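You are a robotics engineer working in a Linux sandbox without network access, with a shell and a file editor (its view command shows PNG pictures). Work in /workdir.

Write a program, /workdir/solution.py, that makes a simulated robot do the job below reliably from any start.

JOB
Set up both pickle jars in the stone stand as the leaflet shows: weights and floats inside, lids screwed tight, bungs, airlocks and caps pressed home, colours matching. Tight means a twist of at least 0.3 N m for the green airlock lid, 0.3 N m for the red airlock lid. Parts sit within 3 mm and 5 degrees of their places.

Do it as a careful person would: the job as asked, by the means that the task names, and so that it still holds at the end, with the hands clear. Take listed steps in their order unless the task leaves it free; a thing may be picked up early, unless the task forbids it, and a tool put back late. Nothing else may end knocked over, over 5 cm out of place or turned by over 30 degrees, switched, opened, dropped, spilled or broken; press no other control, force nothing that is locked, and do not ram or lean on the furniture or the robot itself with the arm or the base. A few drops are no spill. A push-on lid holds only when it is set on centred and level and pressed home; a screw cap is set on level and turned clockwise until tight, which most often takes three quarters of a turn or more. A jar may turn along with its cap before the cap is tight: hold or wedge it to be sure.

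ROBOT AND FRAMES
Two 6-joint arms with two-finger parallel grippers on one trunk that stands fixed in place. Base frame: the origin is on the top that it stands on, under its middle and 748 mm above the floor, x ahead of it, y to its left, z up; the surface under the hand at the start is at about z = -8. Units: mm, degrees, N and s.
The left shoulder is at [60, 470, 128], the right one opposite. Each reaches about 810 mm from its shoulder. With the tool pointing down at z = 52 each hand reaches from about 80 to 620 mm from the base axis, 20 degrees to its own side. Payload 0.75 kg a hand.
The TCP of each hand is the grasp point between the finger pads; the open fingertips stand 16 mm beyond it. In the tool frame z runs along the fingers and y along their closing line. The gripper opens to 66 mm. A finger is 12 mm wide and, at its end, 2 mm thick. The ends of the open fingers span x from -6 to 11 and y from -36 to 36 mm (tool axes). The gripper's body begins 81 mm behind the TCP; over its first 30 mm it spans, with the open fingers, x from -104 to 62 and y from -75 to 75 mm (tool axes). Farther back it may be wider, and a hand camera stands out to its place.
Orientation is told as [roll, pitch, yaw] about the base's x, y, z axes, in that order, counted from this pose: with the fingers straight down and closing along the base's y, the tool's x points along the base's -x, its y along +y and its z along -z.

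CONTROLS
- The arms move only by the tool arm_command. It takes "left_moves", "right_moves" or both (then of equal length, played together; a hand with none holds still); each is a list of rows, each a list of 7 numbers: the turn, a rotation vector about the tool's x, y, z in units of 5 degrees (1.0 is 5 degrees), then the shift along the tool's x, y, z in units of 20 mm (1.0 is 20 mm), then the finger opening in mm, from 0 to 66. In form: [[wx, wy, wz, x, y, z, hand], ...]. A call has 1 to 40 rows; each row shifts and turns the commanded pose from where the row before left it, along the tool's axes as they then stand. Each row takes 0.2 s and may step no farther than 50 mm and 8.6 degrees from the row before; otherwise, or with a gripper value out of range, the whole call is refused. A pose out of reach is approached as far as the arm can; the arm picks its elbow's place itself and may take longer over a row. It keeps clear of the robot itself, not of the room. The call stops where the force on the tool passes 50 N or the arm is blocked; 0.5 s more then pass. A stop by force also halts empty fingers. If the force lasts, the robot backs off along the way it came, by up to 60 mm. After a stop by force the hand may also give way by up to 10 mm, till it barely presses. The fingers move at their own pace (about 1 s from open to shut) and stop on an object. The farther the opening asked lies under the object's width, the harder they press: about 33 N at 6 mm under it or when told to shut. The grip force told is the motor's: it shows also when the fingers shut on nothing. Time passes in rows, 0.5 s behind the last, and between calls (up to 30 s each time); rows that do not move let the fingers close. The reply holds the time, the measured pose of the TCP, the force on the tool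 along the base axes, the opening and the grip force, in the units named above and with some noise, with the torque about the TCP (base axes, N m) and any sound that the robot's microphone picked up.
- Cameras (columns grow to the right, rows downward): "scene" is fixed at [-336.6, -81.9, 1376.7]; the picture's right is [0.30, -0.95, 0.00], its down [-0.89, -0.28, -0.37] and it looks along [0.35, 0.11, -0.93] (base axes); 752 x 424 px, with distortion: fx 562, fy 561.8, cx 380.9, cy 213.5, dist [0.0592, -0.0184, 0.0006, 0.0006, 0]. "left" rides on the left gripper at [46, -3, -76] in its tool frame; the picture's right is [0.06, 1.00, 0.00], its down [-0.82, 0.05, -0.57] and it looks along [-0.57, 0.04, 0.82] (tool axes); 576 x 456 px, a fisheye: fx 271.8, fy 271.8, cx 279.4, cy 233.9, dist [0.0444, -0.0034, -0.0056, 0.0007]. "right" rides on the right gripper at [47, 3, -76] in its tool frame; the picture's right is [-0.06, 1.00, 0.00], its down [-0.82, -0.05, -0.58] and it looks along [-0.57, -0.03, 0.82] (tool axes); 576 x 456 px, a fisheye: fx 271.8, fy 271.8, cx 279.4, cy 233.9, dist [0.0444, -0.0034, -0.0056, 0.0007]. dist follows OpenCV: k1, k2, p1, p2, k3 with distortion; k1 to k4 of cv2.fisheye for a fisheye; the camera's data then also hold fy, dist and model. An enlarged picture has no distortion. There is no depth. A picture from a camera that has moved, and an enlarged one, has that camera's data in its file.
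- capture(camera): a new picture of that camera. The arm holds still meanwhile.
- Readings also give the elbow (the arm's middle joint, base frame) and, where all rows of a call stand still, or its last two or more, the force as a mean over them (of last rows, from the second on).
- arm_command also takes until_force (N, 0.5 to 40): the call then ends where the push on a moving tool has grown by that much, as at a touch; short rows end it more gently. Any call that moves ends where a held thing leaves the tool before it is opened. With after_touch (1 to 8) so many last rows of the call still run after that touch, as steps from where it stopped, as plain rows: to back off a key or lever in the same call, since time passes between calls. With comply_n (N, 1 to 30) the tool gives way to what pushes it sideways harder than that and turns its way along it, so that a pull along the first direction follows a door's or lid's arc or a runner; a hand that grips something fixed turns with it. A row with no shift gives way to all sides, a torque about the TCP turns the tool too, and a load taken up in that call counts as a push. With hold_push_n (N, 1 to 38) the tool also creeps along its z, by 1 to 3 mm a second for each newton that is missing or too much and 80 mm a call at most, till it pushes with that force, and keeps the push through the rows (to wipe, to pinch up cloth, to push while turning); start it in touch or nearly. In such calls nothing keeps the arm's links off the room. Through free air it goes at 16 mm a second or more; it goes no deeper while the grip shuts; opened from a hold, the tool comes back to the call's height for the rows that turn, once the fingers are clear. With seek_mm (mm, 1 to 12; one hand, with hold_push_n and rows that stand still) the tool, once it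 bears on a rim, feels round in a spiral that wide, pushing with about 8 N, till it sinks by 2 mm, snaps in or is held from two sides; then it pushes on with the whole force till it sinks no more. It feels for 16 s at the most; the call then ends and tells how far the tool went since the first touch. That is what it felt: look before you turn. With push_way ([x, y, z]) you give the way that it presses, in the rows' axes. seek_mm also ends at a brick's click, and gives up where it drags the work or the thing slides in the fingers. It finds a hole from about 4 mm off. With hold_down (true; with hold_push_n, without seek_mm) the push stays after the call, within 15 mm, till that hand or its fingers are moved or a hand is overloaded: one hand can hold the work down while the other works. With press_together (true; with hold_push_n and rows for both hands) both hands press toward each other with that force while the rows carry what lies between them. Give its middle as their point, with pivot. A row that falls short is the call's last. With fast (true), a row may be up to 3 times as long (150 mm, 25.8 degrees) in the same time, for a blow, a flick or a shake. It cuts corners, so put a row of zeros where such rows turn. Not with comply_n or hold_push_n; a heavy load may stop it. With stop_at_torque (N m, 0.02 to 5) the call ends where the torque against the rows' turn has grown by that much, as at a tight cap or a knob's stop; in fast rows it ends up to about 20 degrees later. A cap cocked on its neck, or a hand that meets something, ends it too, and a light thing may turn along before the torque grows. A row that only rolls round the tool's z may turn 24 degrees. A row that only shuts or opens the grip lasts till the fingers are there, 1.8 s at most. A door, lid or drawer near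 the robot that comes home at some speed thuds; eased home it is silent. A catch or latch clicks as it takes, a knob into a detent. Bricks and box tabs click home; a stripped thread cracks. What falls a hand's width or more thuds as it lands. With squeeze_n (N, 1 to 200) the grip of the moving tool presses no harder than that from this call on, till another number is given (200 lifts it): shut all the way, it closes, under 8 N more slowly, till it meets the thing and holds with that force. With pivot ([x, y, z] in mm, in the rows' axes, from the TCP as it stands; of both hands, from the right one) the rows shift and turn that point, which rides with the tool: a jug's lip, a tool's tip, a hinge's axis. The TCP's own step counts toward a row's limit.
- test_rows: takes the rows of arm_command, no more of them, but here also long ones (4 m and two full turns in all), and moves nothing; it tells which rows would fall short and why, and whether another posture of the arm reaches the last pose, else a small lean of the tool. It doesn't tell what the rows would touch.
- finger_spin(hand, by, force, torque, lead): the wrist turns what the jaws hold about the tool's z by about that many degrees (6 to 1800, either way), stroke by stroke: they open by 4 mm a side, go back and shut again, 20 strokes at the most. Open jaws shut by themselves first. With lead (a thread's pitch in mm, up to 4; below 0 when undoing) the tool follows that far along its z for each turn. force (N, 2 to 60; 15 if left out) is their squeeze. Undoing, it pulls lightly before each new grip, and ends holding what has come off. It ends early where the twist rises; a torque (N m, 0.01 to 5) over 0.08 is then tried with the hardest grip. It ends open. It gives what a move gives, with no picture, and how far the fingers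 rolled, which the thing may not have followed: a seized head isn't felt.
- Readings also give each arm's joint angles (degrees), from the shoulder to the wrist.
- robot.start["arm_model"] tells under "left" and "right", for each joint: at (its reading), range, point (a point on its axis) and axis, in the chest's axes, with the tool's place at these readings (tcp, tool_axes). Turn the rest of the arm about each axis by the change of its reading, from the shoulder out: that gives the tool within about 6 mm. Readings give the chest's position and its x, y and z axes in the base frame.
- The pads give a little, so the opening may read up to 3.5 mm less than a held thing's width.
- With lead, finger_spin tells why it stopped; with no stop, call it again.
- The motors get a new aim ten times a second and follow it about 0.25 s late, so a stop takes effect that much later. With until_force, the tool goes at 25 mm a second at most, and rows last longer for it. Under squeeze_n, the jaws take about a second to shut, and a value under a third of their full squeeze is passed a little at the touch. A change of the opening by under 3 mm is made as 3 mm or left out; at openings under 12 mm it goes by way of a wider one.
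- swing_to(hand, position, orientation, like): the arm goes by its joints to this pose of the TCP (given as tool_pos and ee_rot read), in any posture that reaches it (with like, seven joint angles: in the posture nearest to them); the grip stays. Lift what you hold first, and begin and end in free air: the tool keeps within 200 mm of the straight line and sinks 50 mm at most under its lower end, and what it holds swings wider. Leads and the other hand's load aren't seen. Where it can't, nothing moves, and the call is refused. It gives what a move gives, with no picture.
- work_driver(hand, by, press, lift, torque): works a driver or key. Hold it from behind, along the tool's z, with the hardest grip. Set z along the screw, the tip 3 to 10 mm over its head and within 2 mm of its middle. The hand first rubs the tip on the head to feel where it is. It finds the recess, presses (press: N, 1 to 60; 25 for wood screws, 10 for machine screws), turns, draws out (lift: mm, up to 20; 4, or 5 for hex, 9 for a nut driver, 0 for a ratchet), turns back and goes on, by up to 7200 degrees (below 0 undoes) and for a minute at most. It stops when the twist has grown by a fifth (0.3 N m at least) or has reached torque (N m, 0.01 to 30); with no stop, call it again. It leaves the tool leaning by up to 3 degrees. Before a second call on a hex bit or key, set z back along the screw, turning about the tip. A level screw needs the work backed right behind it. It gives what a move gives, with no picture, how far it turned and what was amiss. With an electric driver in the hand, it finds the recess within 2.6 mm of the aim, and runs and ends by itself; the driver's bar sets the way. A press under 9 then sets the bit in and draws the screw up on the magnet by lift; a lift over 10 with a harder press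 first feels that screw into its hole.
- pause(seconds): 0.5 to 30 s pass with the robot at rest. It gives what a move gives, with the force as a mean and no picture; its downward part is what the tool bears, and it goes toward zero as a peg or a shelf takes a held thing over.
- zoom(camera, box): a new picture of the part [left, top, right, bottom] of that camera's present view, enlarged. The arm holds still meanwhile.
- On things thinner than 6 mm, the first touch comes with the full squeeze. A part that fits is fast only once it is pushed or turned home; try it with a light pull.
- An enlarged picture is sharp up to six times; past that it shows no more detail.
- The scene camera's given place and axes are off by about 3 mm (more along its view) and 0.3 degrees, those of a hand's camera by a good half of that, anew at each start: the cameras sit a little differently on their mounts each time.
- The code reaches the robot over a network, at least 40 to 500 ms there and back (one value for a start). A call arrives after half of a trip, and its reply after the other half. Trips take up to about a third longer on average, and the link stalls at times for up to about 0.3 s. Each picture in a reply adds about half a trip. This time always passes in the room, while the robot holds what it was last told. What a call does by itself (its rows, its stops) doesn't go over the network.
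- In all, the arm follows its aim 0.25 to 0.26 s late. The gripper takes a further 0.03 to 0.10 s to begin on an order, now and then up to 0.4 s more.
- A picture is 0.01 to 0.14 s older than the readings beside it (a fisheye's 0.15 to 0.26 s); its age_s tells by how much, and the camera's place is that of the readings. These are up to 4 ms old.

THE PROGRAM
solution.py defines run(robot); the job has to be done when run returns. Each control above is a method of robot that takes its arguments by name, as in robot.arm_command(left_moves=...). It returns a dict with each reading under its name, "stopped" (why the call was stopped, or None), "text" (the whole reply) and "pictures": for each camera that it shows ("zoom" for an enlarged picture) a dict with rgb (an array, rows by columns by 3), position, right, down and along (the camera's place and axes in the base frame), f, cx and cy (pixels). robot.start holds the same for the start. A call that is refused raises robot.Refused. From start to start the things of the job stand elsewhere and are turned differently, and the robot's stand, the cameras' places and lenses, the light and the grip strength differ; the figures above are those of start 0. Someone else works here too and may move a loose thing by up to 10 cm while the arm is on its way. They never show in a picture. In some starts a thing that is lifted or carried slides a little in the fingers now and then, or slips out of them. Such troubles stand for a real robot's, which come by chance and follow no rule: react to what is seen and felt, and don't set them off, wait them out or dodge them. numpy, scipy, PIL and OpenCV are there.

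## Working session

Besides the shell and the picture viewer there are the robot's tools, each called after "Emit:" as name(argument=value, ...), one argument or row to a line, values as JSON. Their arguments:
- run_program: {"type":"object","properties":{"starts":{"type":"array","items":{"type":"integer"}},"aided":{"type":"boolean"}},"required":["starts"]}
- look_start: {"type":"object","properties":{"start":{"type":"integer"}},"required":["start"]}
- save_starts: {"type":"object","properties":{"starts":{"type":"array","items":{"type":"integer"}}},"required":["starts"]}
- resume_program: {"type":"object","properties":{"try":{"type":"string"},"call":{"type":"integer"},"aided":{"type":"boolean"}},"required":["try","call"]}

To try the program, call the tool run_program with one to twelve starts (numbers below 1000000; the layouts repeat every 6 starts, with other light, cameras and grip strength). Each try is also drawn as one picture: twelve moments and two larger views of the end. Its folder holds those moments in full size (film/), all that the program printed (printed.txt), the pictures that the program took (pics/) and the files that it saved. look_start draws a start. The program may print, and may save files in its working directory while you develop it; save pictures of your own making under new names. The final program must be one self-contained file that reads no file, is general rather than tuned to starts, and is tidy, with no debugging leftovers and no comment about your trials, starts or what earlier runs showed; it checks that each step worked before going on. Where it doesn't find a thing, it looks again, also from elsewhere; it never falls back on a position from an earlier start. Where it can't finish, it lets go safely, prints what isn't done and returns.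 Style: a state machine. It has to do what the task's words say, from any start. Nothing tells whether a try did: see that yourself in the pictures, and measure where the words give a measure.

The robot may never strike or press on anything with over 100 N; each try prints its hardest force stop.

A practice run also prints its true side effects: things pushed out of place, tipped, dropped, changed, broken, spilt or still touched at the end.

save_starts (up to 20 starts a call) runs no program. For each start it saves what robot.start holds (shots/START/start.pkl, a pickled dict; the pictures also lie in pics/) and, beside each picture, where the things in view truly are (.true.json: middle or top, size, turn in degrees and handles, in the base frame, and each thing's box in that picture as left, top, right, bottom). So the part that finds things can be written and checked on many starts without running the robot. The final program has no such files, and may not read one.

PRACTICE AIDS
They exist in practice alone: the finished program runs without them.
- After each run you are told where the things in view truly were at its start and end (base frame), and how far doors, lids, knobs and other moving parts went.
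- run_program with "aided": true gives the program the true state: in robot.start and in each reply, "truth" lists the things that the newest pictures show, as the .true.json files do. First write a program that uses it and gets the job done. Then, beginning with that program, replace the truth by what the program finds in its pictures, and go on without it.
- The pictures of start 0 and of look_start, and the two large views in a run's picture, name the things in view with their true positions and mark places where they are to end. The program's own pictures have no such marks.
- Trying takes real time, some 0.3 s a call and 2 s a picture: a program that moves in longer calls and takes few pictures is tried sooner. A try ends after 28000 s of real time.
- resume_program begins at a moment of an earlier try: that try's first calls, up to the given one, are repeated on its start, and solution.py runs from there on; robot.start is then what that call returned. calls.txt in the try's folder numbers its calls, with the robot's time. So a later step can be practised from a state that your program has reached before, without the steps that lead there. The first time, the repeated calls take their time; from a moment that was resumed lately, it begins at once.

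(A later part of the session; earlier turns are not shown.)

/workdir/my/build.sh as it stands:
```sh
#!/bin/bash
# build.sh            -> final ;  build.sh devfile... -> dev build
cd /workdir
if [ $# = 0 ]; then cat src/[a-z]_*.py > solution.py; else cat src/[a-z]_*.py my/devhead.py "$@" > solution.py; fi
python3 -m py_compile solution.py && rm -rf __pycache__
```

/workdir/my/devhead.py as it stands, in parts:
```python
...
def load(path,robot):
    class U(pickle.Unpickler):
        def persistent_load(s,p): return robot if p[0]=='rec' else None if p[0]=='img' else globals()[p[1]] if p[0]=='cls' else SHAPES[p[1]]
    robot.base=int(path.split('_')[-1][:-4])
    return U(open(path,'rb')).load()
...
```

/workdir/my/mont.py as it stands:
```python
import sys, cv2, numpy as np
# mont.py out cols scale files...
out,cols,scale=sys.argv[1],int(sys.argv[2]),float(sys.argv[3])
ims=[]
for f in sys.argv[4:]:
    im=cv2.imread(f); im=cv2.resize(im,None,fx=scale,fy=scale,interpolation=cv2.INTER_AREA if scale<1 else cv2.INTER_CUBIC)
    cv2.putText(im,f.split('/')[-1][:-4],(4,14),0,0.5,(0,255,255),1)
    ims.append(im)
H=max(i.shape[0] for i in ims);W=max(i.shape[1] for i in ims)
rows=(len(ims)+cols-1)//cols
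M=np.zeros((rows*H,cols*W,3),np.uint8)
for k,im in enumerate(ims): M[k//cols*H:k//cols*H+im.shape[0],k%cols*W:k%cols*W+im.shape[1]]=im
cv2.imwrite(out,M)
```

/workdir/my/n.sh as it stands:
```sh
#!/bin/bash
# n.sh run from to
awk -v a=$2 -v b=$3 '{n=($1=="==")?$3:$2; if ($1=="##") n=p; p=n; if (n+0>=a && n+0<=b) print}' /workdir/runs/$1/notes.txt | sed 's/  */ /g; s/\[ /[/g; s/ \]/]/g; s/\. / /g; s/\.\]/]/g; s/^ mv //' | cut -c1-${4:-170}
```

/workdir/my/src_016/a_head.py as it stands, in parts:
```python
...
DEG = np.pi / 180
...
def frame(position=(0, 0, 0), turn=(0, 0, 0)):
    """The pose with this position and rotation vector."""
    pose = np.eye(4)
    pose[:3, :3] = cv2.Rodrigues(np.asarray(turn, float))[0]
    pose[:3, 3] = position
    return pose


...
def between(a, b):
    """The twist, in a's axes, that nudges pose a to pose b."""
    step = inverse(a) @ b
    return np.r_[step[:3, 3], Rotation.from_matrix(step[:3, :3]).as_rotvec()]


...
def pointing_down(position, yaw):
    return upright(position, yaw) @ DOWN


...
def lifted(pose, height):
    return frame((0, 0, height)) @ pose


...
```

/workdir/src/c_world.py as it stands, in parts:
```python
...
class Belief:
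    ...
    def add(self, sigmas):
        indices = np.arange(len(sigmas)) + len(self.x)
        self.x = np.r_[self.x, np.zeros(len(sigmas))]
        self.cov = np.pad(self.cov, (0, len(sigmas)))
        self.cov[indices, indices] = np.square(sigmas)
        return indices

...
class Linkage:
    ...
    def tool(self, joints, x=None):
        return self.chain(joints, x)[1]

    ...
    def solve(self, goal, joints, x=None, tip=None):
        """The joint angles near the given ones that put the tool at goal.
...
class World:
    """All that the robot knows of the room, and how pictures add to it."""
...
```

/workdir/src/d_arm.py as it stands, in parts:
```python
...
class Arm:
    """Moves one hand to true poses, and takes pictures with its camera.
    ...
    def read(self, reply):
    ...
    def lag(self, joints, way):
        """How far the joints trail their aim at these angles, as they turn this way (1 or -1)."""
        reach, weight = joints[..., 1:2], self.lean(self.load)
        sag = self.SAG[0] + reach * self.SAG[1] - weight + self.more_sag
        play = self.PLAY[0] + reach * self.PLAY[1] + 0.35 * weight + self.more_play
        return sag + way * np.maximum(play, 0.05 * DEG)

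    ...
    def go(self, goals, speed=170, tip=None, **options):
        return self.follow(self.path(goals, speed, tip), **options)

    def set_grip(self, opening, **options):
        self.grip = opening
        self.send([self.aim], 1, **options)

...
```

View /workdir/my/m.png

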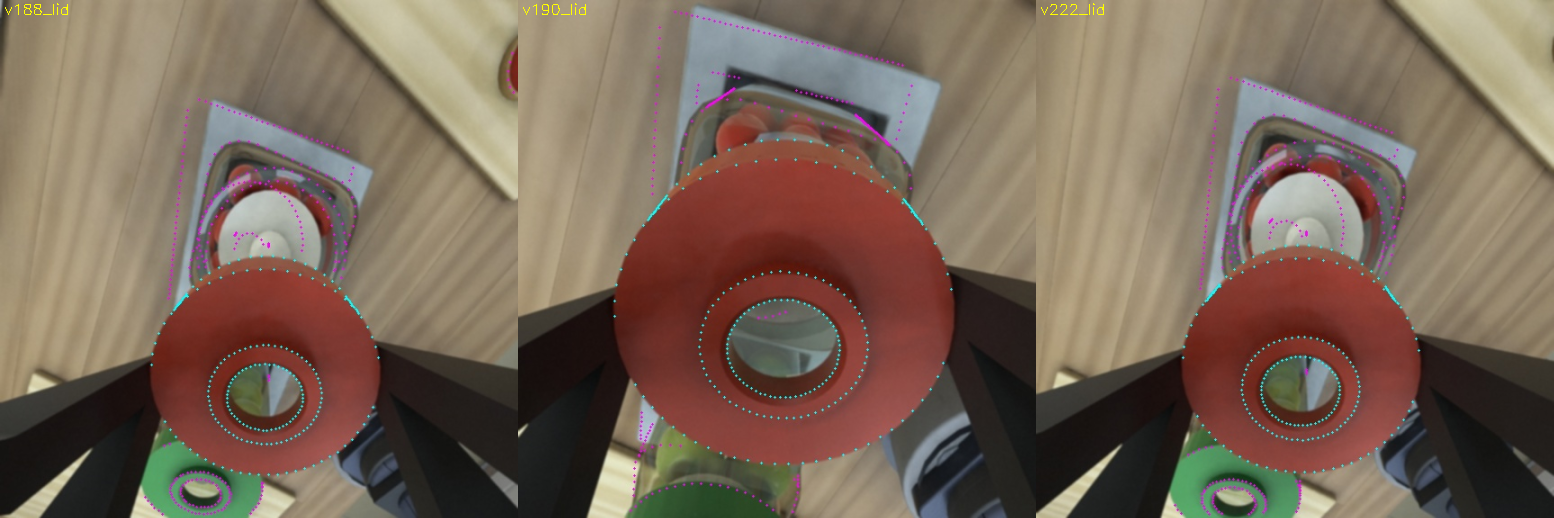

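```bash
cd /workdir && my/n.sh 017_start2 474 497 135 | grep -v "^=="; my/n.sh 017_start0 443 456 135| grep -v "^=="; python3 my/mont.py my/m.png 3 0.8 runs/017_start0/v445_cap.jpg runs/017_start0/v447_cap.jpg  runs/017_start0/v456_cap.jpg
```

```text
474 r 3 sock [-0 0.5 69] tilt 0.3 yaw 90 F [2 14 5] T -0.03 op 21.2 [183 -36 226 -101 2] 
475 r 2 sock [-0.2 0.3 64.4] tilt 0.3 yaw 90 F [2 12 5] T -0.02 op 21.2 [183 -36 221 -102 2] 
476 r 4 sock [0.2 -0.1 54.6] tilt 0.3 yaw 90 F [4 14 5] T -0.03 op 21.2 [184 -37 212 -102 2] 
477 r 2 sock [0.4 -0.2 49.9] tilt 0.1 yaw 90 F [3 12 5] T -0.01 op 21.2 [184 -36 207 -102 2] 
 look 478 airlock:T 0.92/0.63 s0.9 float:T 0.89/0.57 s2.7
479 r 0 [186.6 -33.4 233.6] yaw 90 F [3 12 4] T -0.05 op 34.2 [184 -37 190 -101 0] 
480 r 4 [184.9 -32.2 267.2] yaw 91 F [-3 -13 -7] T -0.02 op 34.2 [184 -37 190 -101 0] 
 look 481 float:T 0.99/0.61 s0.9
## placed red float [1 -1.2 32.7] tilt 0.1 setbacks 0
482 r 12 [173.7 -328.7 264.3] yaw 90 F [3 6 3] T -0.03 op 34.2 [184 -37 190 -101 0] 
483 l 11 [65.5 336.1 79.7] yaw -90 F [-1 1 4] T -0.01 op 58.5 [63 333 9 -91 0] 
 look 484 cap:T 0.96/1.00 s1.3
485 l 3 [67.2 335.6 54] yaw -90 F [0 0 4] T 0.05 op 58.5 [63 333 9 -91 0] 
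 look 486 cap:T 0.95/1.00 s2.2
487 l 6 [68.7 319.4 48] yaw -90 F [-1 6 0] T 0.05 op 58.5 [63 333 9 -91 0] 
488 l 5 [67.5 333.2 49.6] yaw -91 F [2 -7 -0] T 0.03 op 58.5 [63 333 9 -91 0] 
489 l 4 [67.8 322.9 46.4] yaw -91 F [0 6 -0] T 0.05 op 58.5 [63 333 9 -91 0] 
490 l 4 [67 333.3 47.5] yaw -91 F [1 -6 0] T 0.03 op 58.5 [63 333 9 -91 0] 
491 l 4 [68 322 45.2] yaw -90 F [-2 7 -0] T 0.01 op 58.5 [63 333 9 -91 0] 
492 l 4 [67.5 332.2 46.9] yaw -90 F [1 -6 0] T -0.03 op 58.5 [63 333 9 -91 0] 
493 l 2 [67.5 332.2 46.9] yaw -90 F [0 -5 -1] T 0.02 op 58.5 [63 333 9 -91 0] 
494 l 4 [67.5 332.2 46.9] yaw -90 F [1 -7 -0] T 0.02 op 58.5 [63 333 9 -91 0] 
## SETBACK 494
495 l 4 [68 328.2 113.3] yaw -91 F [0 -1 -6] T 0.04 op 52.5 [63 333 9 -91 0] 
496 l 6 [49.3 280.2 240.9] yaw -90 F [-0 5 -4] T 0.00 op 65.5 [63 333 9 -91 0] 
443 l 11 [169.9 327.9 254.5] yaw -90 F [3 -5 3] T 0.01 op 50.6 [132 56 209 -82 0] 
444 r 11 [74.9 -293.9 81.4] yaw 90 F [-0 1 5] T 0.00 op 59.4 [84 -296 8 -94 0] 
 look 445 cap:T 0.98/1.00 s0.8
446 r 3 [77.2 -294.4 40.7] yaw 90 F [-0 1 4] T 0.00 op 59.4 [84 -296 8 -94 0] 
 look 447 cap:F 0.97/1.00 s0.6 c1.0
## SETBACK 447
448 r 4 [77 -293.5 80.6] yaw 89 F [-1 1 -6] T 0.01 op 50.6 [84 -296 8 -94 0] 
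449 r 7 [49.2 -289.7 218.2] yaw 90 F [0 -5 -5] T -0.02 op 65.6 [84 -296 8 -94 0] 
451 r 6 [129.3 -242.9 276.4] yaw 90 F [-3 -5 -4] T 0.00 op 65.6 [84 -296 8 -94 0] 
453 r 11 [75.4 -295.5 80.9] yaw 90 F [-1 1 5] T 0.00 op 58.5 [84 -296 8 -94 0] 
 look 454 cap:T 0.99/1.00 s0.7
455 r 3 [76.9 -295.1 40.2] yaw 90 F [1 0 5] T -0.03 op 58.5 [84 -296 8 -94 0] 
 look 456 cap:F 0.96/1.00 s0.5 c1.0
## SETBACK 456
```

View /workdir/my/m.png

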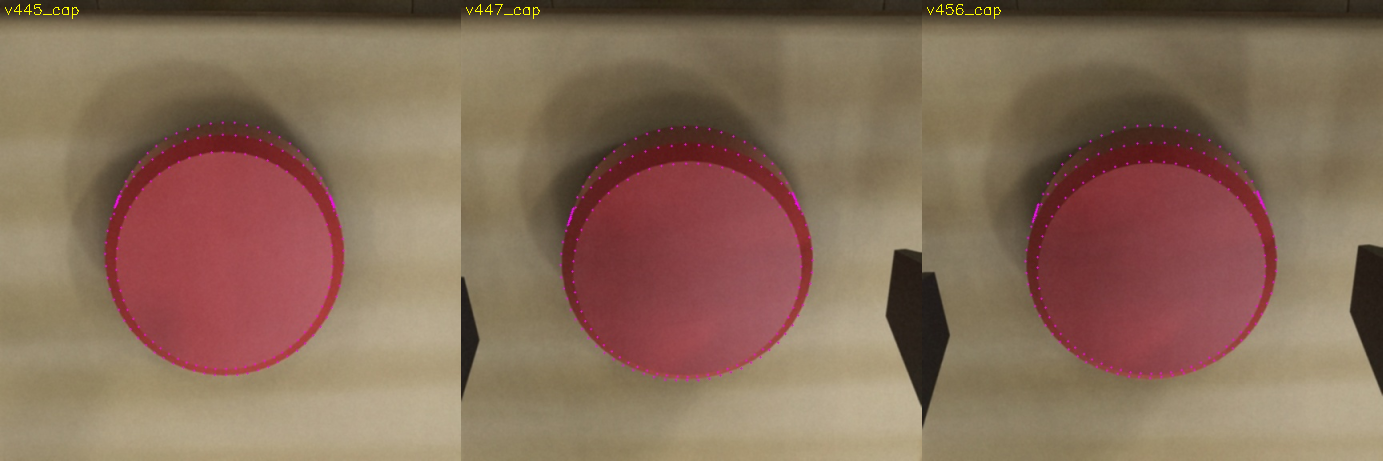

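```bash
cd /workdir && python3 - <<'EOF'
import pickle
L=pickle.load(open(f'/workdir/runs/017_start2/log.pkl','rb'))
print(L[0][2]['arm_model']['left'])
for i in (485,494): print(i,[l for l in L[i][2]['text'].split('\n') if not l.startswith(('right','chest'))])
import numpy as np
for s in range(6):
    L=pickle.load(open(f'/workdir/runs/017_start{s}/log.pkl','rb'))
    for side in ('left','right'):
        Q=np.array([l[2][side+'_joint angles'] for l in L if 'clock' in l[2]]); print(s,side,Q.min(0),Q.max(0))
    K=set()
    for l in L:
        for t in l[2].get('text','').split('\n'):
            if not t.startswith(('left_','right_','chest','clock','left joints','right joints','stopped')): K.add(''.join(c for c in t if not c.isdigit())[:150])
print(K)
EOF
```

```text
{'at': [26.77, -14.91, 0.0, 87.8, 0.14, 107.72, 26.66], 'range': [[-175.0, 175.0], [-104.0, 70.0], [0.0, 0.0], [2.0, 178.0], [-175.0, 175.0], [-105.0, 126.0], [-175.0, 175.0]], 'point': [[60.0, 470.0, -48.0], [60.0, 470.0, 0.0], [60.0, 470.0, 0.0], [42.5, 478.9, 305.3], [213.1, 392.7, 364.1], [298.4, 349.7, 393.5], [297.3, 350.0, 288.8]], 'axis': [[0.0, 0.0, -1.0], [0.4505, 0.8928, 0.0], [0.0, 0.0, 0.0], [0.4505, 0.8928, 0.0], [-0.8533, 0.4305, -0.2943], [0.4511, 0.8925, -0.0023], [0.0105, -0.0027, 0.9999]], 'slides': [False, False, False, False, False, False, False], 'tcp': [296.4, 350.2, 193.8], 'tool_axes': [[-1.0, 0.0019, 0.0097], [0.0019, 1.0, 0.0027], [-0.0097, 0.0027, -0.9999]]}
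485 ['clock: 739.2', 'left_tool_pos: [70.2, 334.6, 53.9]', 'left_ee_rot: [1.8, 0.7, -97.1]', 'left_contact_force: [0.0, 0.0, 4.2]', 'left_ft_torque: [0.23, 0.08, 0.05]', 'left_opening: 58.5', 'left_grasp_force: 0.0', 'left_joint angles: [88.6, -34.1, 0.0, 155.5, -2.2, 59.1, -7.4]', 'left_elbow: [56.9, 589.0, 409.9]', "left hand out of reach, approached as far as the arm can: row 3 (row 3: the arm would meet the robot's body; short by 12.0 mm and 0.0 degrees)", "left joints allow a turn about the tool's z of: [0.0, -30.0]"]
494 ['clock: 751.3', 'left_tool_pos: [70.3, 331.6, 46.5]', 'left_ee_rot: [1.6, 1.9, -97.6]', 'left_contact_force: [1.1, -6.6, -0.1]', 'left_ft_torque: [0.04, 0.01, 0.02]', 'left_opening: 58.5', 'left_grasp_force: 0.0', 'left_joint angles: [88.4, -30.8, 0.0, 155.4, -2.2, 57.1, -8.0]', 'left_elbow: [57.0, 573.0, 416.0]', "left hand out of reach, approached as far as the arm can: row 1 (row 1: the arm would meet the robot's body; short by 8.0 mm and 1.0 degrees)", "left joints allow a turn about the tool's z of: [0.0, -30.0]"]
0 left [  9.3 -36.3   0.   51.1  -1.9  43.2 -90.5] [9.640e+01 2.070e+01 0.000e+00 1.585e+02 1.000e-01 1.058e+02 1.631e+02]
0 right [ 20.2 -34.1   0.   35.9  -2.6  47.5 -54. ] [ 95.2  38.    0.  150.6   0.3 112.2 155.1]
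1 left [ 20.2 -34.5   0.   36.   -1.2  49.2 -44.6] [ 97.4  29.6   0.  151.2   0.9 118.1 158.7]
1 right [ 20.  -35.4   0.   45.7  -1.3  47.6 -57. ] [ 97.7  23.2   0.  156.3   1.9 112.3 157. ]
2 left [ 19.9 -38.9   0.   49.6  -3.1  47.3 -57.5] [9.660e+01 2.120e+01 0.000e+00 1.557e+02 1.000e-01 1.189e+02 1.526e+02]
2 right [  0.1 -33.8   0.   26.5  -5.4  46.9 -54.4] [ 99.9  35.8   0.  148.5   0.  120.1 159.7]
3 left [ 20.5 -35.6   0.   51.2  -0.5  46.7 -60.9] [ 96.2  29.7   0.  138.8   3.1 101.3 161.7]
3 right [ 19.6 -34.7   0.   48.5  -0.2  49.6 -61.3] [ 95.5  29.    0.  139.5   3.5 114.9 155.6]
4 left [ 19.8 -35.    0.   29.6  -0.2  46.  -52.5] [105.3  32.5   0.  149.7   1.7 117.8 157.4]
4 right [ 19.8 -37.    0.   53.5  -0.3  46.2 -56.8] [108.5  18.5   0.  155.2   3.4 107.2 158.1]
5 left [ 20.5 -34.3   0.   44.8  -1.2  45.9 -46.3] [9.680e+01 2.450e+01 0.000e+00 1.553e+02 1.000e-01 1.112e+02 1.585e+02]
5 right [  0.1 -34.7   0.   47.9  -4.7  46.1 -79. ] [1.038e+02 2.290e+01 0.000e+00 1.487e+02 1.000e-01 1.104e+02 1.598e+02]
{'heard: snap', '. times; it has an f, cx and cy of its own', 'taken'}
```

```bash
cd /workdir && cat > my/e10.py <<'EOF'
def main(robot):
    w=World(); a=Arm(robot,'left',w); b=Arm(robot,'right',w)
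    b.go(pointing_down((250,-400,280),0)); a.go(pointing_down((170,280,250),-90))
    def rows(poses):
        P=[a.linkage.tool(a.aim)]+poses
        return [[*(s:=between(p,q))[3:]/DEG/5,*s[:3]/20,66] for p,q in zip(P,P[1:])]
    import re
    first=True
    for (x,y,z) in [(60,470-r,20) for r in (200,180,165,150,140,130,120,100)]+[(60,470-r,z) for z in (60,120,250) for r in (150,130,110)]+[(0,r,20) for r in (160,130,100)]+[(130,50,140),(110,50,140),(110,50,230),(0,130,250),(-80,200,20)]:
        yaws=np.arange(-240,61,15)
        r=robot.test_rows(left_moves=np.array(rows([pointing_down((x,y,250),-170)]+[pointing_down((x,y,z),t) for t in yaws])).tolist())
        if y==340 and z==20: print(r)
        bad=set(int(k)-2 for k in re.findall(r'row (\d+)',r['text']))
        print((x,y,z),''.join('X' if k in bad else '.' for k in range(len(yaws))))
    for p,o in(((200,250,200),(0,0,-90)),((150,100,250),(0,0,-30))):
        r=robot.swing_to(hand='left',position=list(p),orientation=list(o)); a.read(r); aim=a.linkage.solve(pointing_down(p,o[2]),a.joints)
        print(r['clock'],r['left_tool_pos'],r['left_ee_rot'],(aim-a.joints)/DEG,a.lag(a.joints,-1)/DEG,a.lag(a.joints,1)/DEG)
        a.aim=aim; a.doubt=0
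        for d in (20,-20,20):
            g=lifted(a.pose,d); a.go(g,50); print(between(g,a.pose)*(1,1,1,57,57,57))
EOF
my/build.sh my/e10.py
```

```text
(no output)
```

Emit:
run_program(
  starts=[2],
)

```text
start 2: the program ran to its end; ended at 19 s after 35 calls; force stops 0; side effects: none; picture: runs/019_start2/film.png
truly, at the start (base frame, mm): jar stand middle [164.0, 13.0, 10.0], turned -69.0 degrees; green tomato jar middle [236.0, 210.0, 69.0], turned -91.0 degrees; pickle weight middle [243.0, 320.0, 16.0], turned -91.0 degrees; airlock float middle [47.0, 270.0, 20.0], turned -91.0 degrees; red pepper jar middle [211.0, -168.0, 69.0], turned -94.0 degrees; pickle weight middle [208.0, -278.0, 16.0], turned -94.0 degrees; airlock float middle [17.0, -211.0, 20.0], turned -94.0 degrees; green airlock lid middle [141.0, 211.0, 14.0], turned -91.0 degrees; green bung middle [61.0, 207.0, 14.0], turned -91.0 degrees; green airlock middle [153.0, 326.0, 42.0], turned -91.0 degrees; green airlock cap middle [63.0, 333.0, 9.0], turned -91.0 degrees; red airlock lid middle [117.0, -160.0, 14.0], turned -94.0 degrees; red bung middle [37.0, -149.0, 14.0], turned -94.0 degrees; red airlock middle [118.0, -276.0, 42.0], turned -94.0 degrees; red airlock cap middle [27.0, -275.0, 9.0], turned -94.0 degrees; checked towel middle [288.0, -589.0, 15.0], its own corners [[260.0, -579.0, -6.0], [386.0, -541.0, -6.0], [389.0, -631.0, -6.0], [138.0, -678.0, -6.0]], 23% lying open
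truly, at the end (base frame, mm): jar stand middle [164.0, 13.0, 10.0], turned -69.0 degrees; green tomato jar middle [236.0, 210.0, 69.0], turned -91.0 degrees; pickle weight middle [243.0, 320.0, 16.0], turned -91.0 degrees; airlock float middle [47.0, 270.0, 20.0], turned -91.0 degrees; red pepper jar middle [211.0, -168.0, 69.0], turned -94.0 degrees; pickle weight middle [208.0, -278.0, 16.0], turned -94.0 degrees; airlock float middle [17.0, -211.0, 20.0], turned -94.0 degrees; green airlock lid middle [141.0, 211.0, 14.0], turned -91.0 degrees; green bung middle [61.0, 207.0, 14.0], turned -91.0 degrees; green airlock middle [153.0, 326.0, 42.0], turned -91.0 degrees; green airlock cap middle [63.0, 333.0, 9.0], turned -91.0 degrees; red airlock lid middle [117.0, -160.0, 14.0], turned -94.0 degrees; red bung middle [37.0, -149.0, 14.0], turned -94.0 degrees; red airlock middle [118.0, -276.0, 42.0], turned -94.0 degrees; red airlock cap middle [27.0, -275.0, 9.0], turned -94.0 degrees; tomato board middle [147.0, 266.0, 8.0], turned -91.0 degrees
(60, 270, 20) .....................
(60, 290, 20) .....................
(60, 305, 20) ..X..................
(60, 320, 20) X....................
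(60, 330, 20) X....................
{'stopped': None, 'text': "left hand would fall short: row 2, 3, 4, 5, 6, 7, 8, 9, 10, 11, 12, 13, 14, 15, 16, 17, 18, 19, 20, 21, 22 (row 2: the arm would meet the robot's body; short by 85.0 mm and 26.0 degrees; no clear posture reaches the last pose from here)", 'left hand would fall short': "row 2, 3, 4, 5, 6, 7, 8, 9, 10, 11, 12, 13, 14, 15, 16, 17, 18, 19, 20, 21, 22 (row 2: the arm would meet the robot's body; short by 85.0 mm and 26.0 degrees; no clear posture reaches the last pose from here)", 'pictures': {}}
(60, 340, 20) X....................
(60, 350, 20) X....................
(60, 370, 20) X....................
(60, 320, 60) ..X..................
(60, 340, 60) X....................
(60, 360, 60) X....................
(60, 320, 120) .....................
(60, 340, 120) .....................
(60, 360, 120) .....................
(60, 320, 250) .....................
(60, 340, 250) .....................
(60, 360, 250) .....................
(0, 160, 20) .....................
(0, 130, 20) .........X...........
(0, 100, 20) ..X..................
(130, 50, 140) .....................
(110, 50, 140) .....................
(110, 50, 230) .....................
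(0, 130, 250) .....................
(-80, 200, 20) .....................
8.9 [199.2, 251.1, 201.5] [0.2, 0.0, -90.0] [-0.15  0.36 -0.03  0.17 -0.23 -0.17] [ 0.   -1.23 -0.8   0.   -0.15 -0.11] [0.34 0.31 0.13 0.2  0.36 0.23]
[ 0.2  0.2  0.8  0.2  0.3 -0.1]
[ 0.1 -0.9  1.2  0.1  0.1 -0. ]
[ 0.49  0.2   0.8   0.2   0.3  -0.  ]
14.7 [151.4, 102.7, 245.0] [0.5, 0.6, -30.1] [ 0.35 -0.   -0.96 -0.08  0.18  0.44] [ 0.   -1.98 -0.81  0.   -0.16 -0.11] [0.34 0.09 0.07 0.2  0.26 0.23]
[ 1.1  -1.69  0.8  -0.3   0.1   0.  ]
[ 1.    0.93 -0.17 -0.   -0.1   0.1 ]
[-0.38 -0.26  0.79  0.    0.   -0.1 ]
```

```bash
cd /workdir && cat > my/e10.py <<'EOF'
def main(robot):
    w=World(); a=Arm(robot,'left',w); b=Arm(robot,'right',w)
    b.go(pointing_down((250,-400,280),0)); a.go(pointing_down((170,280,250),-90))
    def rows(poses):
        P=[a.linkage.tool(a.aim)]+poses
        return np.array([[*(s:=between(p,q))[3:]/DEG/5,*s[:3]/20,66] for p,q in zip(P,P[1:])]).tolist()
    T=set()
    for (x,y,z,lean) in [(60,470-r,15,0) for r in (180,165,150,140,130,120,100)]+[(60,470-r,z,0) for z in (50,90) for r in (150,130,110)]+[(60,470-r,15,l) for l in (5,10,20) for r in (140,130,115,100)]+[(0,r,15,0) for r in (160,130,100,80)]:
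        o=''
        for t in np.arange(-240,61,20):
            g=frame((x,y,z),(lean*DEG,0,0))@pointing_down((0,0,0),t)
            r=robot.test_rows(left_moves=rows([pointing_down((x,max(y,160),250),t),g])); o+='X' if 'left hand would fall short' in r else '.'
            T.add(''.join(c for c in r['text'] if not c.isdigit()))
        print((x,y,z,lean),o)
    print(T)
EOF
my/build.sh my/e10.py
```

```text
(no output)
```

Emit:
run_program(
  starts=[2],
)

```text
start 2: the program ran to its end; ended at 26 s after 466 calls; force stops 0; side effects: none; picture: runs/020_start2/film.png
truly, at the start (base frame, mm): jar stand middle [164.0, 13.0, 10.0], turned -69.0 degrees; green tomato jar middle [236.0, 210.0, 69.0], turned -91.0 degrees; pickle weight middle [243.0, 320.0, 16.0], turned -91.0 degrees; airlock float middle [47.0, 270.0, 20.0], turned -91.0 degrees; red pepper jar middle [211.0, -168.0, 69.0], turned -94.0 degrees; pickle weight middle [208.0, -278.0, 16.0], turned -94.0 degrees; airlock float middle [17.0, -211.0, 20.0], turned -94.0 degrees; green airlock lid middle [141.0, 211.0, 14.0], turned -91.0 degrees; green bung middle [61.0, 207.0, 14.0], turned -91.0 degrees; green airlock middle [153.0, 326.0, 42.0], turned -91.0 degrees; green airlock cap middle [63.0, 333.0, 9.0], turned -91.0 degrees; red airlock lid middle [117.0, -160.0, 14.0], turned -94.0 degrees; red bung middle [37.0, -149.0, 14.0], turned -94.0 degrees; red airlock middle [118.0, -276.0, 42.0], turned -94.0 degrees; red airlock cap middle [27.0, -275.0, 9.0], turned -94.0 degrees; checked towel middle [288.0, -589.0, 15.0], its own corners [[260.0, -579.0, -6.0], [386.0, -541.0, -6.0], [389.0, -631.0, -6.0], [138.0, -678.0, -6.0]], 23% lying open
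truly, at the end (base frame, mm): jar stand middle [164.0, 13.0, 10.0], turned -69.0 degrees; green tomato jar middle [236.0, 210.0, 69.0], turned -91.0 degrees; pickle weight middle [243.0, 320.0, 16.0], turned -91.0 degrees; airlock float middle [47.0, 270.0, 20.0], turned -91.0 degrees; red pepper jar middle [211.0, -168.0, 69.0], turned -94.0 degrees; pickle weight middle [208.0, -278.0, 16.0], turned -94.0 degrees; airlock float middle [17.0, -211.0, 20.0], turned -94.0 degrees; green airlock lid middle [141.0, 211.0, 14.0], turned -91.0 degrees; green bung middle [61.0, 207.0, 14.0], turned -91.0 degrees; green airlock middle [153.0, 326.0, 42.0], turned -91.0 degrees; green airlock cap middle [63.0, 333.0, 9.0], turned -91.0 degrees; red airlock lid middle [117.0, -160.0, 14.0], turned -94.0 degrees; red bung middle [37.0, -149.0, 14.0], turned -94.0 degrees; red airlock middle [118.0, -276.0, 42.0], turned -94.0 degrees; red airlock cap middle [27.0, -275.0, 9.0], turned -94.0 degrees; tomato board middle [147.0, 266.0, 8.0], turned -91.0 degrees
(60, 290, 15, 0) ................
(60, 305, 15, 0) ..XXXX.....XXXX.
(60, 320, 15, 0) XXXXXXXXXXXXXXXX
(60, 330, 15, 0) XXXXXXXXXXXXXXXX
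(60, 340, 15, 0) XXXXXXXXXXXXXXXX
(60, 350, 15, 0) XXXXXXXXXXXXXXXX
(60, 370, 15, 0) XXXXXXXXXXXXXXXX
(60, 320, 50, 0) .XXXXXX...XXXXXX
(60, 340, 50, 0) XXXXXXXX.XXXXXXX
(60, 360, 50, 0) XXXXXXXXXXXXXXXX
(60, 320, 90, 0) ...X........XX..
(60, 340, 90, 0) .XXXXXX...XXXXXX
(60, 360, 90, 0) XXXXXXXXXXXXXXXX
(60, 330, 15, 5) XXXXXXX..XXXXXXX
(60, 340, 15, 5) XXXXXXXX.XXXXXXX
(60, 355, 15, 5) XXXXXXXXXXXXXXXX
(60, 370, 15, 5) XXXXXXXXXXXXXXXX
(60, 330, 15, 10) XXXXXXX..XXXXXXX
(60, 340, 15, 10) XXXXXXXX.XXXXXXX
(60, 355, 15, 10) XXXXXXXXXXXXXXXX
(60, 370, 15, 10) XXXXXXXXXXXXXXXX
(60, 330, 15, 20) .XXXXXX...XXXXXX
(60, 340, 15, 20) XXXXXXX..XXXXXXX
(60, 355, 15, 20) XXXXXXXXXXXXXXXX
(60, 370, 15, 20) XXXXXXXXXXXXXXXX
(0, 160, 15, 0) ................
(0, 130, 15, 0) .......X........
(0, 100, 15, 0) .XXXXXXXX.XXXXX.
(0, 80, 15, 0) XXXXXXXXXXXXXXXX
{"left hand would fall short: row  (row : the arm would meet the robot's body; short by . mm and . degrees; another posture of the arm reaches the last pose)", "left hand would fall short: row  (row : the arm would meet the robot's body; short by . mm and . degrees; no clear posture reaches the last pose from here)", "left hand would fall short: row  (row : the arm would meet the robot's body; short by . mm and . degrees; no clear posture reaches the last pose from here; it does with the tool turned by [., -., -.] degrees about the base axes)", "left hand would fall short: row  (row : the arm would meet the robot's body; short by . mm and . degrees; no clear posture reaches the last pose from here; it does with the tool turned by [-., ., .] degrees about the base axes)", "left hand would fall short: row  (row : the arm would meet the robot's body; short by . mm and . degrees; no clear posture reaches the last pose from here; it does with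 the tool turned by [., -., .] degrees about the base axes)", "left hand would fall short: row  (row : the arm would meet the robot's body; short by . mm and . degrees; no clear posture reaches the last pose from here; it does with the tool turned by [., ., .] degrees about the base axes)", 'every row is in reach', "left hand would fall short: row  (row : the arm would meet the robot's body; short by . mm and . degrees; no clear posture reaches the last pose from here; it does with the tool turned by [-., -., .] degrees about the base axes)"}
```

```bash
cd /workdir && cat > my/e10.py <<'EOF'
def main(robot):
    w=World(); a=Arm(robot,'left',w); b=Arm(robot,'right',w)
    b.go(pointing_down((250,-400,280),0)); a.go(pointing_down((170,280,250),-90))
    def rows(poses,op):
        P=[a.linkage.tool(a.aim)]+poses
        return np.array([[*(s:=between(p,q))[3:]/DEG/5,*s[:3]/20,op] for p,q in zip(P,P[1:])]).tolist()
    for op,x,z,leans in ((66,60,12,(0,8,15,25,40)),(48,60,12,(0,8,15,25,40)),(48,60,25,(0,15)),(48,110,12,(0,15)),(20,60,12,(0,15))):
      if op!=a.grip: a.set_grip(op)
      for lean in leans:
        o=[]
        for t in (-120,-100,-90,-80,-60,60):
            lo,hi=60,188
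            while hi-lo>2:
                r=(lo+hi)/2
                g=frame((x,470-r,z),(lean*DEG,0,0))@pointing_down((0,0,0),t)
                bad='left hand would fall short' in robot.test_rows(left_moves=rows([lifted(g,200),g],op))
                lo,hi=(r,hi) if bad else (lo,r)
            o.append(int(hi))
        print(op,x,z,lean,o)
EOF
my/build.sh my/e10.py
```

```text
(no output)
```

Emit:
run_program(
  starts=[2],
)

```text
start 2: the program ran to its end; ended at 33 s after 580 calls; force stops 0; side effects: none; picture: runs/021_start2/film.png
truly, at the start (base frame, mm): jar stand middle [164.0, 13.0, 10.0], turned -69.0 degrees; green tomato jar middle [236.0, 210.0, 69.0], turned -91.0 degrees; pickle weight middle [243.0, 320.0, 16.0], turned -91.0 degrees; airlock float middle [47.0, 270.0, 20.0], turned -91.0 degrees; red pepper jar middle [211.0, -168.0, 69.0], turned -94.0 degrees; pickle weight middle [208.0, -278.0, 16.0], turned -94.0 degrees; airlock float middle [17.0, -211.0, 20.0], turned -94.0 degrees; green airlock lid middle [141.0, 211.0, 14.0], turned -91.0 degrees; green bung middle [61.0, 207.0, 14.0], turned -91.0 degrees; green airlock middle [153.0, 326.0, 42.0], turned -91.0 degrees; green airlock cap middle [63.0, 333.0, 9.0], turned -91.0 degrees; red airlock lid middle [117.0, -160.0, 14.0], turned -94.0 degrees; red bung middle [37.0, -149.0, 14.0], turned -94.0 degrees; red airlock middle [118.0, -276.0, 42.0], turned -94.0 degrees; red airlock cap middle [27.0, -275.0, 9.0], turned -94.0 degrees; checked towel middle [288.0, -589.0, 15.0], its own corners [[260.0, -579.0, -6.0], [386.0, -541.0, -6.0], [389.0, -631.0, -6.0], [138.0, -678.0, -6.0]], 23% lying open
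truly, at the end (base frame, mm): jar stand middle [164.0, 13.0, 10.0], turned -69.0 degrees; green tomato jar middle [236.0, 210.0, 69.0], turned -91.0 degrees; pickle weight middle [243.0, 320.0, 16.0], turned -91.0 degrees; airlock float middle [47.0, 270.0, 20.0], turned -91.0 degrees; red pepper jar middle [211.0, -168.0, 69.0], turned -94.0 degrees; pickle weight middle [208.0, -278.0, 16.0], turned -94.0 degrees; airlock float middle [17.0, -211.0, 20.0], turned -94.0 degrees; green airlock lid middle [141.0, 211.0, 14.0], turned -91.0 degrees; green bung middle [61.0, 207.0, 14.0], turned -91.0 degrees; green airlock middle [153.0, 326.0, 42.0], turned -91.0 degrees; green airlock cap middle [63.0, 333.0, 9.0], turned -91.0 degrees; red airlock lid middle [117.0, -160.0, 14.0], turned -94.0 degrees; red bung middle [37.0, -149.0, 14.0], turned -94.0 degrees; red airlock middle [118.0, -276.0, 42.0], turned -94.0 degrees; red airlock cap middle [27.0, -275.0, 9.0], turned -94.0 degrees; tomato board middle [147.0, 266.0, 8.0], turned -91.0 degrees
66 60 12 0 [164, 164, 164, 164, 162, 162]
66 60 12 8 [156, 138, 130, 128, 146, 156]
66 60 12 15 [150, 130, 124, 120, 138, 148]
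66 60 12 25 [144, 132, 126, 122, 130, 138]
66 60 12 40 [144, 134, 130, 124, 130, 138]
48 60 12 0 [160, 164, 164, 164, 162, 160]
48 60 12 8 [154, 138, 132, 128, 142, 152]
48 60 12 15 [148, 130, 126, 120, 134, 146]
48 60 12 25 [140, 132, 128, 124, 128, 136]
48 60 12 40 [140, 134, 130, 128, 130, 134]
48 60 25 0 [160, 144, 138, 134, 148, 158]
48 60 25 15 [148, 132, 126, 120, 134, 144]
48 110 12 0 [162, 140, 134, 140, 146, 160]
48 110 12 15 [136, 130, 122, 116, 120, 134]
20 60 12 0 [154, 164, 164, 164, 162, 152]
20 60 12 15 [140, 132, 126, 122, 130, 140]
```

```bash
cd /workdir && ls && wc -l src/*.py && cat my/build.sh && cat src/a_head.py src/d_arm.py
```

```text
my
pics
runs
shots
solution.py
src
start0
   96 src/a_head.py
  339 src/b_vision.py
  329 src/c_world.py
  150 src/d_arm.py
   69 src/e_room.py
  462 src/f_job.py
 1445 total
#!/bin/bash
# build.sh            -> final ;  build.sh devfile... -> dev build
cd /workdir
if [ $# = 0 ]; then cat src/[a-z]_*.py > solution.py; else cat src/[a-z]_*.py my/devhead.py "$@" > solution.py; fi
python3 -m py_compile solution.py && rm -rf __pycache__
"""Sets up two pickle jars in the stone stand, as the leaflet shows.

The arms' readings are off by millimetres and degrees, so all aiming is done with the hand
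cameras. The known edges of every part are fitted to each picture, and one Kalman filter
turns these fits into the places of the parts and the errors of both arms. A state machine
then takes each part through find, pick, carry, fit and check, in the leaflet's order.

Units are mm, degrees (radians inside the filter), N and s. Poses are 4 x 4 matrices.
"""
import collections
import functools
import itertools

import cv2
import numpy as np
from scipy.spatial import ConvexHull
from scipy.spatial.transform import Rotation

DEG = np.pi / 180


# ---------------------------------------------------------------------------- poses

def frame(position=(0, 0, 0), turn=(0, 0, 0)):
    """The pose with this position and rotation vector."""
    pose = np.eye(4)
    pose[:3, :3] = cv2.Rodrigues(np.asarray(turn, float))[0]
    pose[:3, 3] = position
    return pose


def nudge(twist):
    """The pose for a shift (first three numbers) and a turn (last three)."""
    return frame(twist[:3], twist[3:])


def inverse(pose):
    out = np.eye(4)
    out[:3, :3] = pose[:3, :3].T
    out[:3, 3] = -pose[:3, 3] @ pose[:3, :3]
    return out


def between(a, b):
    """The twist, in a's axes, that nudges pose a to pose b."""
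    step = inverse(a) @ b
    return np.r_[step[:3, 3], Rotation.from_matrix(step[:3, :3]).as_rotvec()]


def carry(pose, points):
    return np.asarray(points, float) @ pose[:3, :3].T + pose[:3, 3]


def upright(position, yaw=0.0):
    return frame(position, (0, 0, yaw * DEG))


DOWN = frame(turn=(0, np.pi, 0))


def pointing_down(position, yaw):
    return upright(position, yaw) @ DOWN


def yaw_of(pose):
    return np.arctan2(-pose[0, 1], pose[1, 1]) / DEG


def tilt_of(pose):
    return np.arccos(min(abs(pose[2, 2]), 1)) / DEG


def lifted(pose, height):
    return frame((0, 0, height)) @ pose


def wrap(angle, period=360):
    return (angle + period / 2) % period - period / 2


def unit(vectors):
    return vectors / (np.linalg.norm(vectors, axis=-1, keepdims=True) + 1e-12)


def slopes(pose_of, x, indices):
    """How pose_of(x) moves, as a twist in its own axes, with each of these entries of x."""
    back = inverse(pose_of(x))
    out = np.zeros((6, len(x)))
    for i in indices:
        moved = x.copy()
        moved[i] += 1e-5
        step = back @ pose_of(moved)
        out[:, i] = np.r_[step[:3, 3], step[2, 1], step[0, 2], step[1, 0]] / 1e-5
    return out


# ---------------------------------------------------------------------------- moving

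OPEN, FULL_SQUEEZE = 66, 200


class Arm:
    """Moves one hand to true poses, and takes pictures with its camera.

    Each joint trails its aim: by a sag under the arm's weight, and by a play from friction in
    the way it turns. The aim leads by both, and each free move improves what is known of them.
    """

    # With the upper arm upright, and what is added for each radian that it leans forward.
    SAG = np.array([(0, -0.85, -0.37, 0.1, 0.14, 0), (0, -1, 0, 0, 0, 0)]) * DEG
    PLAY = np.array([(0.14, 0.96, 0.46, 0.1, 0.25, 0.18), (0, 0.56, 0, 0, 0, 0)]) * DEG
    LEAST_TURN = np.array([0.07, 0.08, 0.08, 0.2, 0.2, 0.2]) * DEG
    STIFFNESS = 350e3  # of a large joint, in N mm a radian

    def __init__(self, robot, side, world):
        self.robot, self.side, self.world = robot, side, world
        self.outward = 1 if side == 'left' else -1
        self.linkage = Linkage(robot.start, side, world.belief)
        self.grip, self.load, self.heard = OPEN, 0, ''
        self.more_sag, self.more_play, self.doubt = np.zeros(6), np.zeros(6), 0.4
        self.read(robot.start)
        self.aim = self.joints + 0.6 * self.lag(self.joints, 0)
        self.wide_view = View(robot.start['pictures'][side], self, self.joints)
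        world.arms.append(self)

    def read(self, reply):
        rough = np.array(reply[self.side + '_joint angles'])[Linkage.JOINTS] * DEG
        self.joints = self.linkage.solve(read_pose(reply, self.side), rough)
        self.opening = reply[self.side + '_opening']
        self.force = np.array(reply[self.side + '_contact_force'])
        self.torque = np.array(reply[self.side + '_ft_torque'])
        if reply.get('stopped'):
            self.aim = self.joints + np.clip(0, self.lag(self.joints, -1), self.lag(self.joints, 1))
            self.doubt = 0.4

    @property
    def pose(self):
        return self.linkage.tool(self.joints, self.world.belief.x)

    def path(self, goals, speed, tip=None):
        """Joint angles, row by row, along straight ways through the goals; it eases in and out."""
        poses, x = [self.pose, *np.reshape(goals, (-1, 4, 4))], self.world.belief.x
        ways = [between(a, b) for a, b in zip(poses, poses[1:])]
        marks = np.cumsum([0] + [max(np.linalg.norm(way[:3]), np.linalg.norm(way[3:]) / DEG * 6, 1e-3)
                                 for way in ways])
        count = int(np.ceil(1.2 * marks[-1] / (speed * 0.2) + 0.5))
        joints = [self.joints]
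        for t in np.arange(1, count + 1) / count:
            eased = t - 0.2 * np.sin(2 * np.pi * t) / (2 * np.pi)
            leg, part = divmod(np.interp(eased * marks[-1] - 1e-6, marks, range(len(marks))), 1)
            joints.append(self.linkage.solve(poses[int(leg)] @ nudge(ways[int(leg)] * part),
                                             joints[-1], x, tip))
        return np.array(joints)

    def lean(self, push):
        """How far the aim has to lie beyond the joints for the tool to press down this hard."""
        links, tool = self.linkage.chain(self.joints)
        levers = [np.cross(link[:3, :3] @ axis, (tool - link)[:3, 3])[2]
                  for link, axis in zip(links[:3], self.linkage.axes)]
        return -push * np.pad(levers, (0, 3)) / self.STIFFNESS

    def lag(self, joints, way):
        """How far the joints trail their aim at these angles, as they turn this way (1 or -1)."""
        reach, weight = joints[..., 1:2], self.lean(self.load)
        sag = self.SAG[0] + reach * self.SAG[1] - weight + self.more_sag
        play = self.PLAY[0] + reach * self.PLAY[1] + 0.35 * weight + self.more_play
        return sag + way * np.maximum(play, 0.05 * DEG)

    def follow(self, path, push=None, rest=1, **options):
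        """Sends the joints along a path. Returns why the arm stopped early, or None.

        push is the force to end with where the tool is in touch, and None in free air.
        """
        sag, turn = self.lag(path[0], 0), np.ptp(path, axis=0)
        way = np.clip((self.aim - path[0] - sag) / (self.lag(path[0], 1) - sag), -1, 1)
        strain = self.aim - path[0] - self.lag(path[0], way)
        ways = np.where(turn > self.LEAST_TURN, np.sign(np.diff(path, axis=0)), way)
        if push:
            ways[:, 1:3] = np.minimum(ways[:, 1:3] + push / 5, 1)
        if push is None:
            final = strain * (ways[-1] * way > 0) * np.clip(1.5 - turn / (0.6 * DEG), 0, 1)
        else:
            final = self.lean(push)
        aims = path[1:] + self.lag(path[1:], ways) + np.linspace(strain, final, len(path))[1:]
        stopped = self.send([self.aim, *aims], rest, **options)
        if push is None and not stopped:
            miss = (path[-1] + final - self.joints) * (turn > self.LEAST_TURN)
            miss = np.clip(miss, -0.8 * DEG, 0.8 * DEG)
            self.more_sag += (0.2 + self.doubt) * miss
            self.more_play += 0.1 * ways[-1] * miss
            self.doubt *= 0.7
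        return stopped

    def send(self, aims, rest, **options):
        poses = [self.linkage.tool(aim) for aim in aims]
        steps = [between(a, b) for a, b in zip(poses, poses[1:])] + [np.zeros(6)] * rest
        rows = np.array([[*step[3:] / DEG / 5, *step[:3] / 20, self.grip] for step in steps])
        for first in range(0, len(rows), 40):
            reply = self.robot.arm_command(**{self.side + '_moves': rows[first:first + 40].tolist()},
                                           **options)
            self.aim = aims[min(first + 40, len(aims) - 1)]
            self.heard += str(reply.get('heard') or '')
            for arm in self.world.arms:
                arm.read(reply)
            if reply['stopped']:
                return reply['stopped']
        return None

    def go(self, goals, speed=170, tip=None, **options):
        return self.follow(self.path(goals, speed, tip), **options)

    def set_grip(self, opening, **options):
        self.grip = opening
        self.send([self.aim], 1, **options)

    def offset(self, goal, tip):
        return carry(goal, tip) - carry(self.pose, tip)

    def line_up(self, goal, tip, within=0.6, rise=1.5):
        """Brings a point of the tool to its place at goal. The wrist, which sticks and slips
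        most, is left alone once it is nearly right."""
        for _ in range(7):
            off, askew = self.offset(goal, tip), between(self.pose, goal)[3:] / DEG
            if np.linalg.norm(askew[:2]) > 1 or abs(askew[2]) > 1.5:
                self.go(goal, 40)
            elif np.linalg.norm(off[:2]) > within or abs(off[2]) > rise:
                self.go(lifted(goal, -off[2] * (abs(off[2]) < 0.6 * rise)), 20, tip)
            else:
                break

    def picture(self, points=None):
        """The camera's whole view, or its part that shows these points of the room, enlarged."""
        if points is None:
            picture = self.robot.capture(camera=self.side)['pictures'][self.side]
        else:
            camera = self.pose @ self.linkage.mount(self.world.belief.x)
            pixels = np.clip(self.wide_view.project(carry(inverse(camera), points)), 0, self.wide_view.size)
            half = np.clip(np.ptp(pixels, axis=0).max() / 2 + 8, 48, 170)
            middle = np.clip((pixels.min(0) + pixels.max(0)) / 2, half, self.wide_view.size - half)
            box = np.r_[middle - half, middle + half].astype(int).tolist()
            picture = self.robot.zoom(camera=self.side, box=box)['pictures']['zoom']
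        joints = self.linkage.solve(camera_pose(picture) @ inverse(self.linkage.lens), self.joints)
        self.linkage.look_from(joints)
        return View(picture, self, joints)
```

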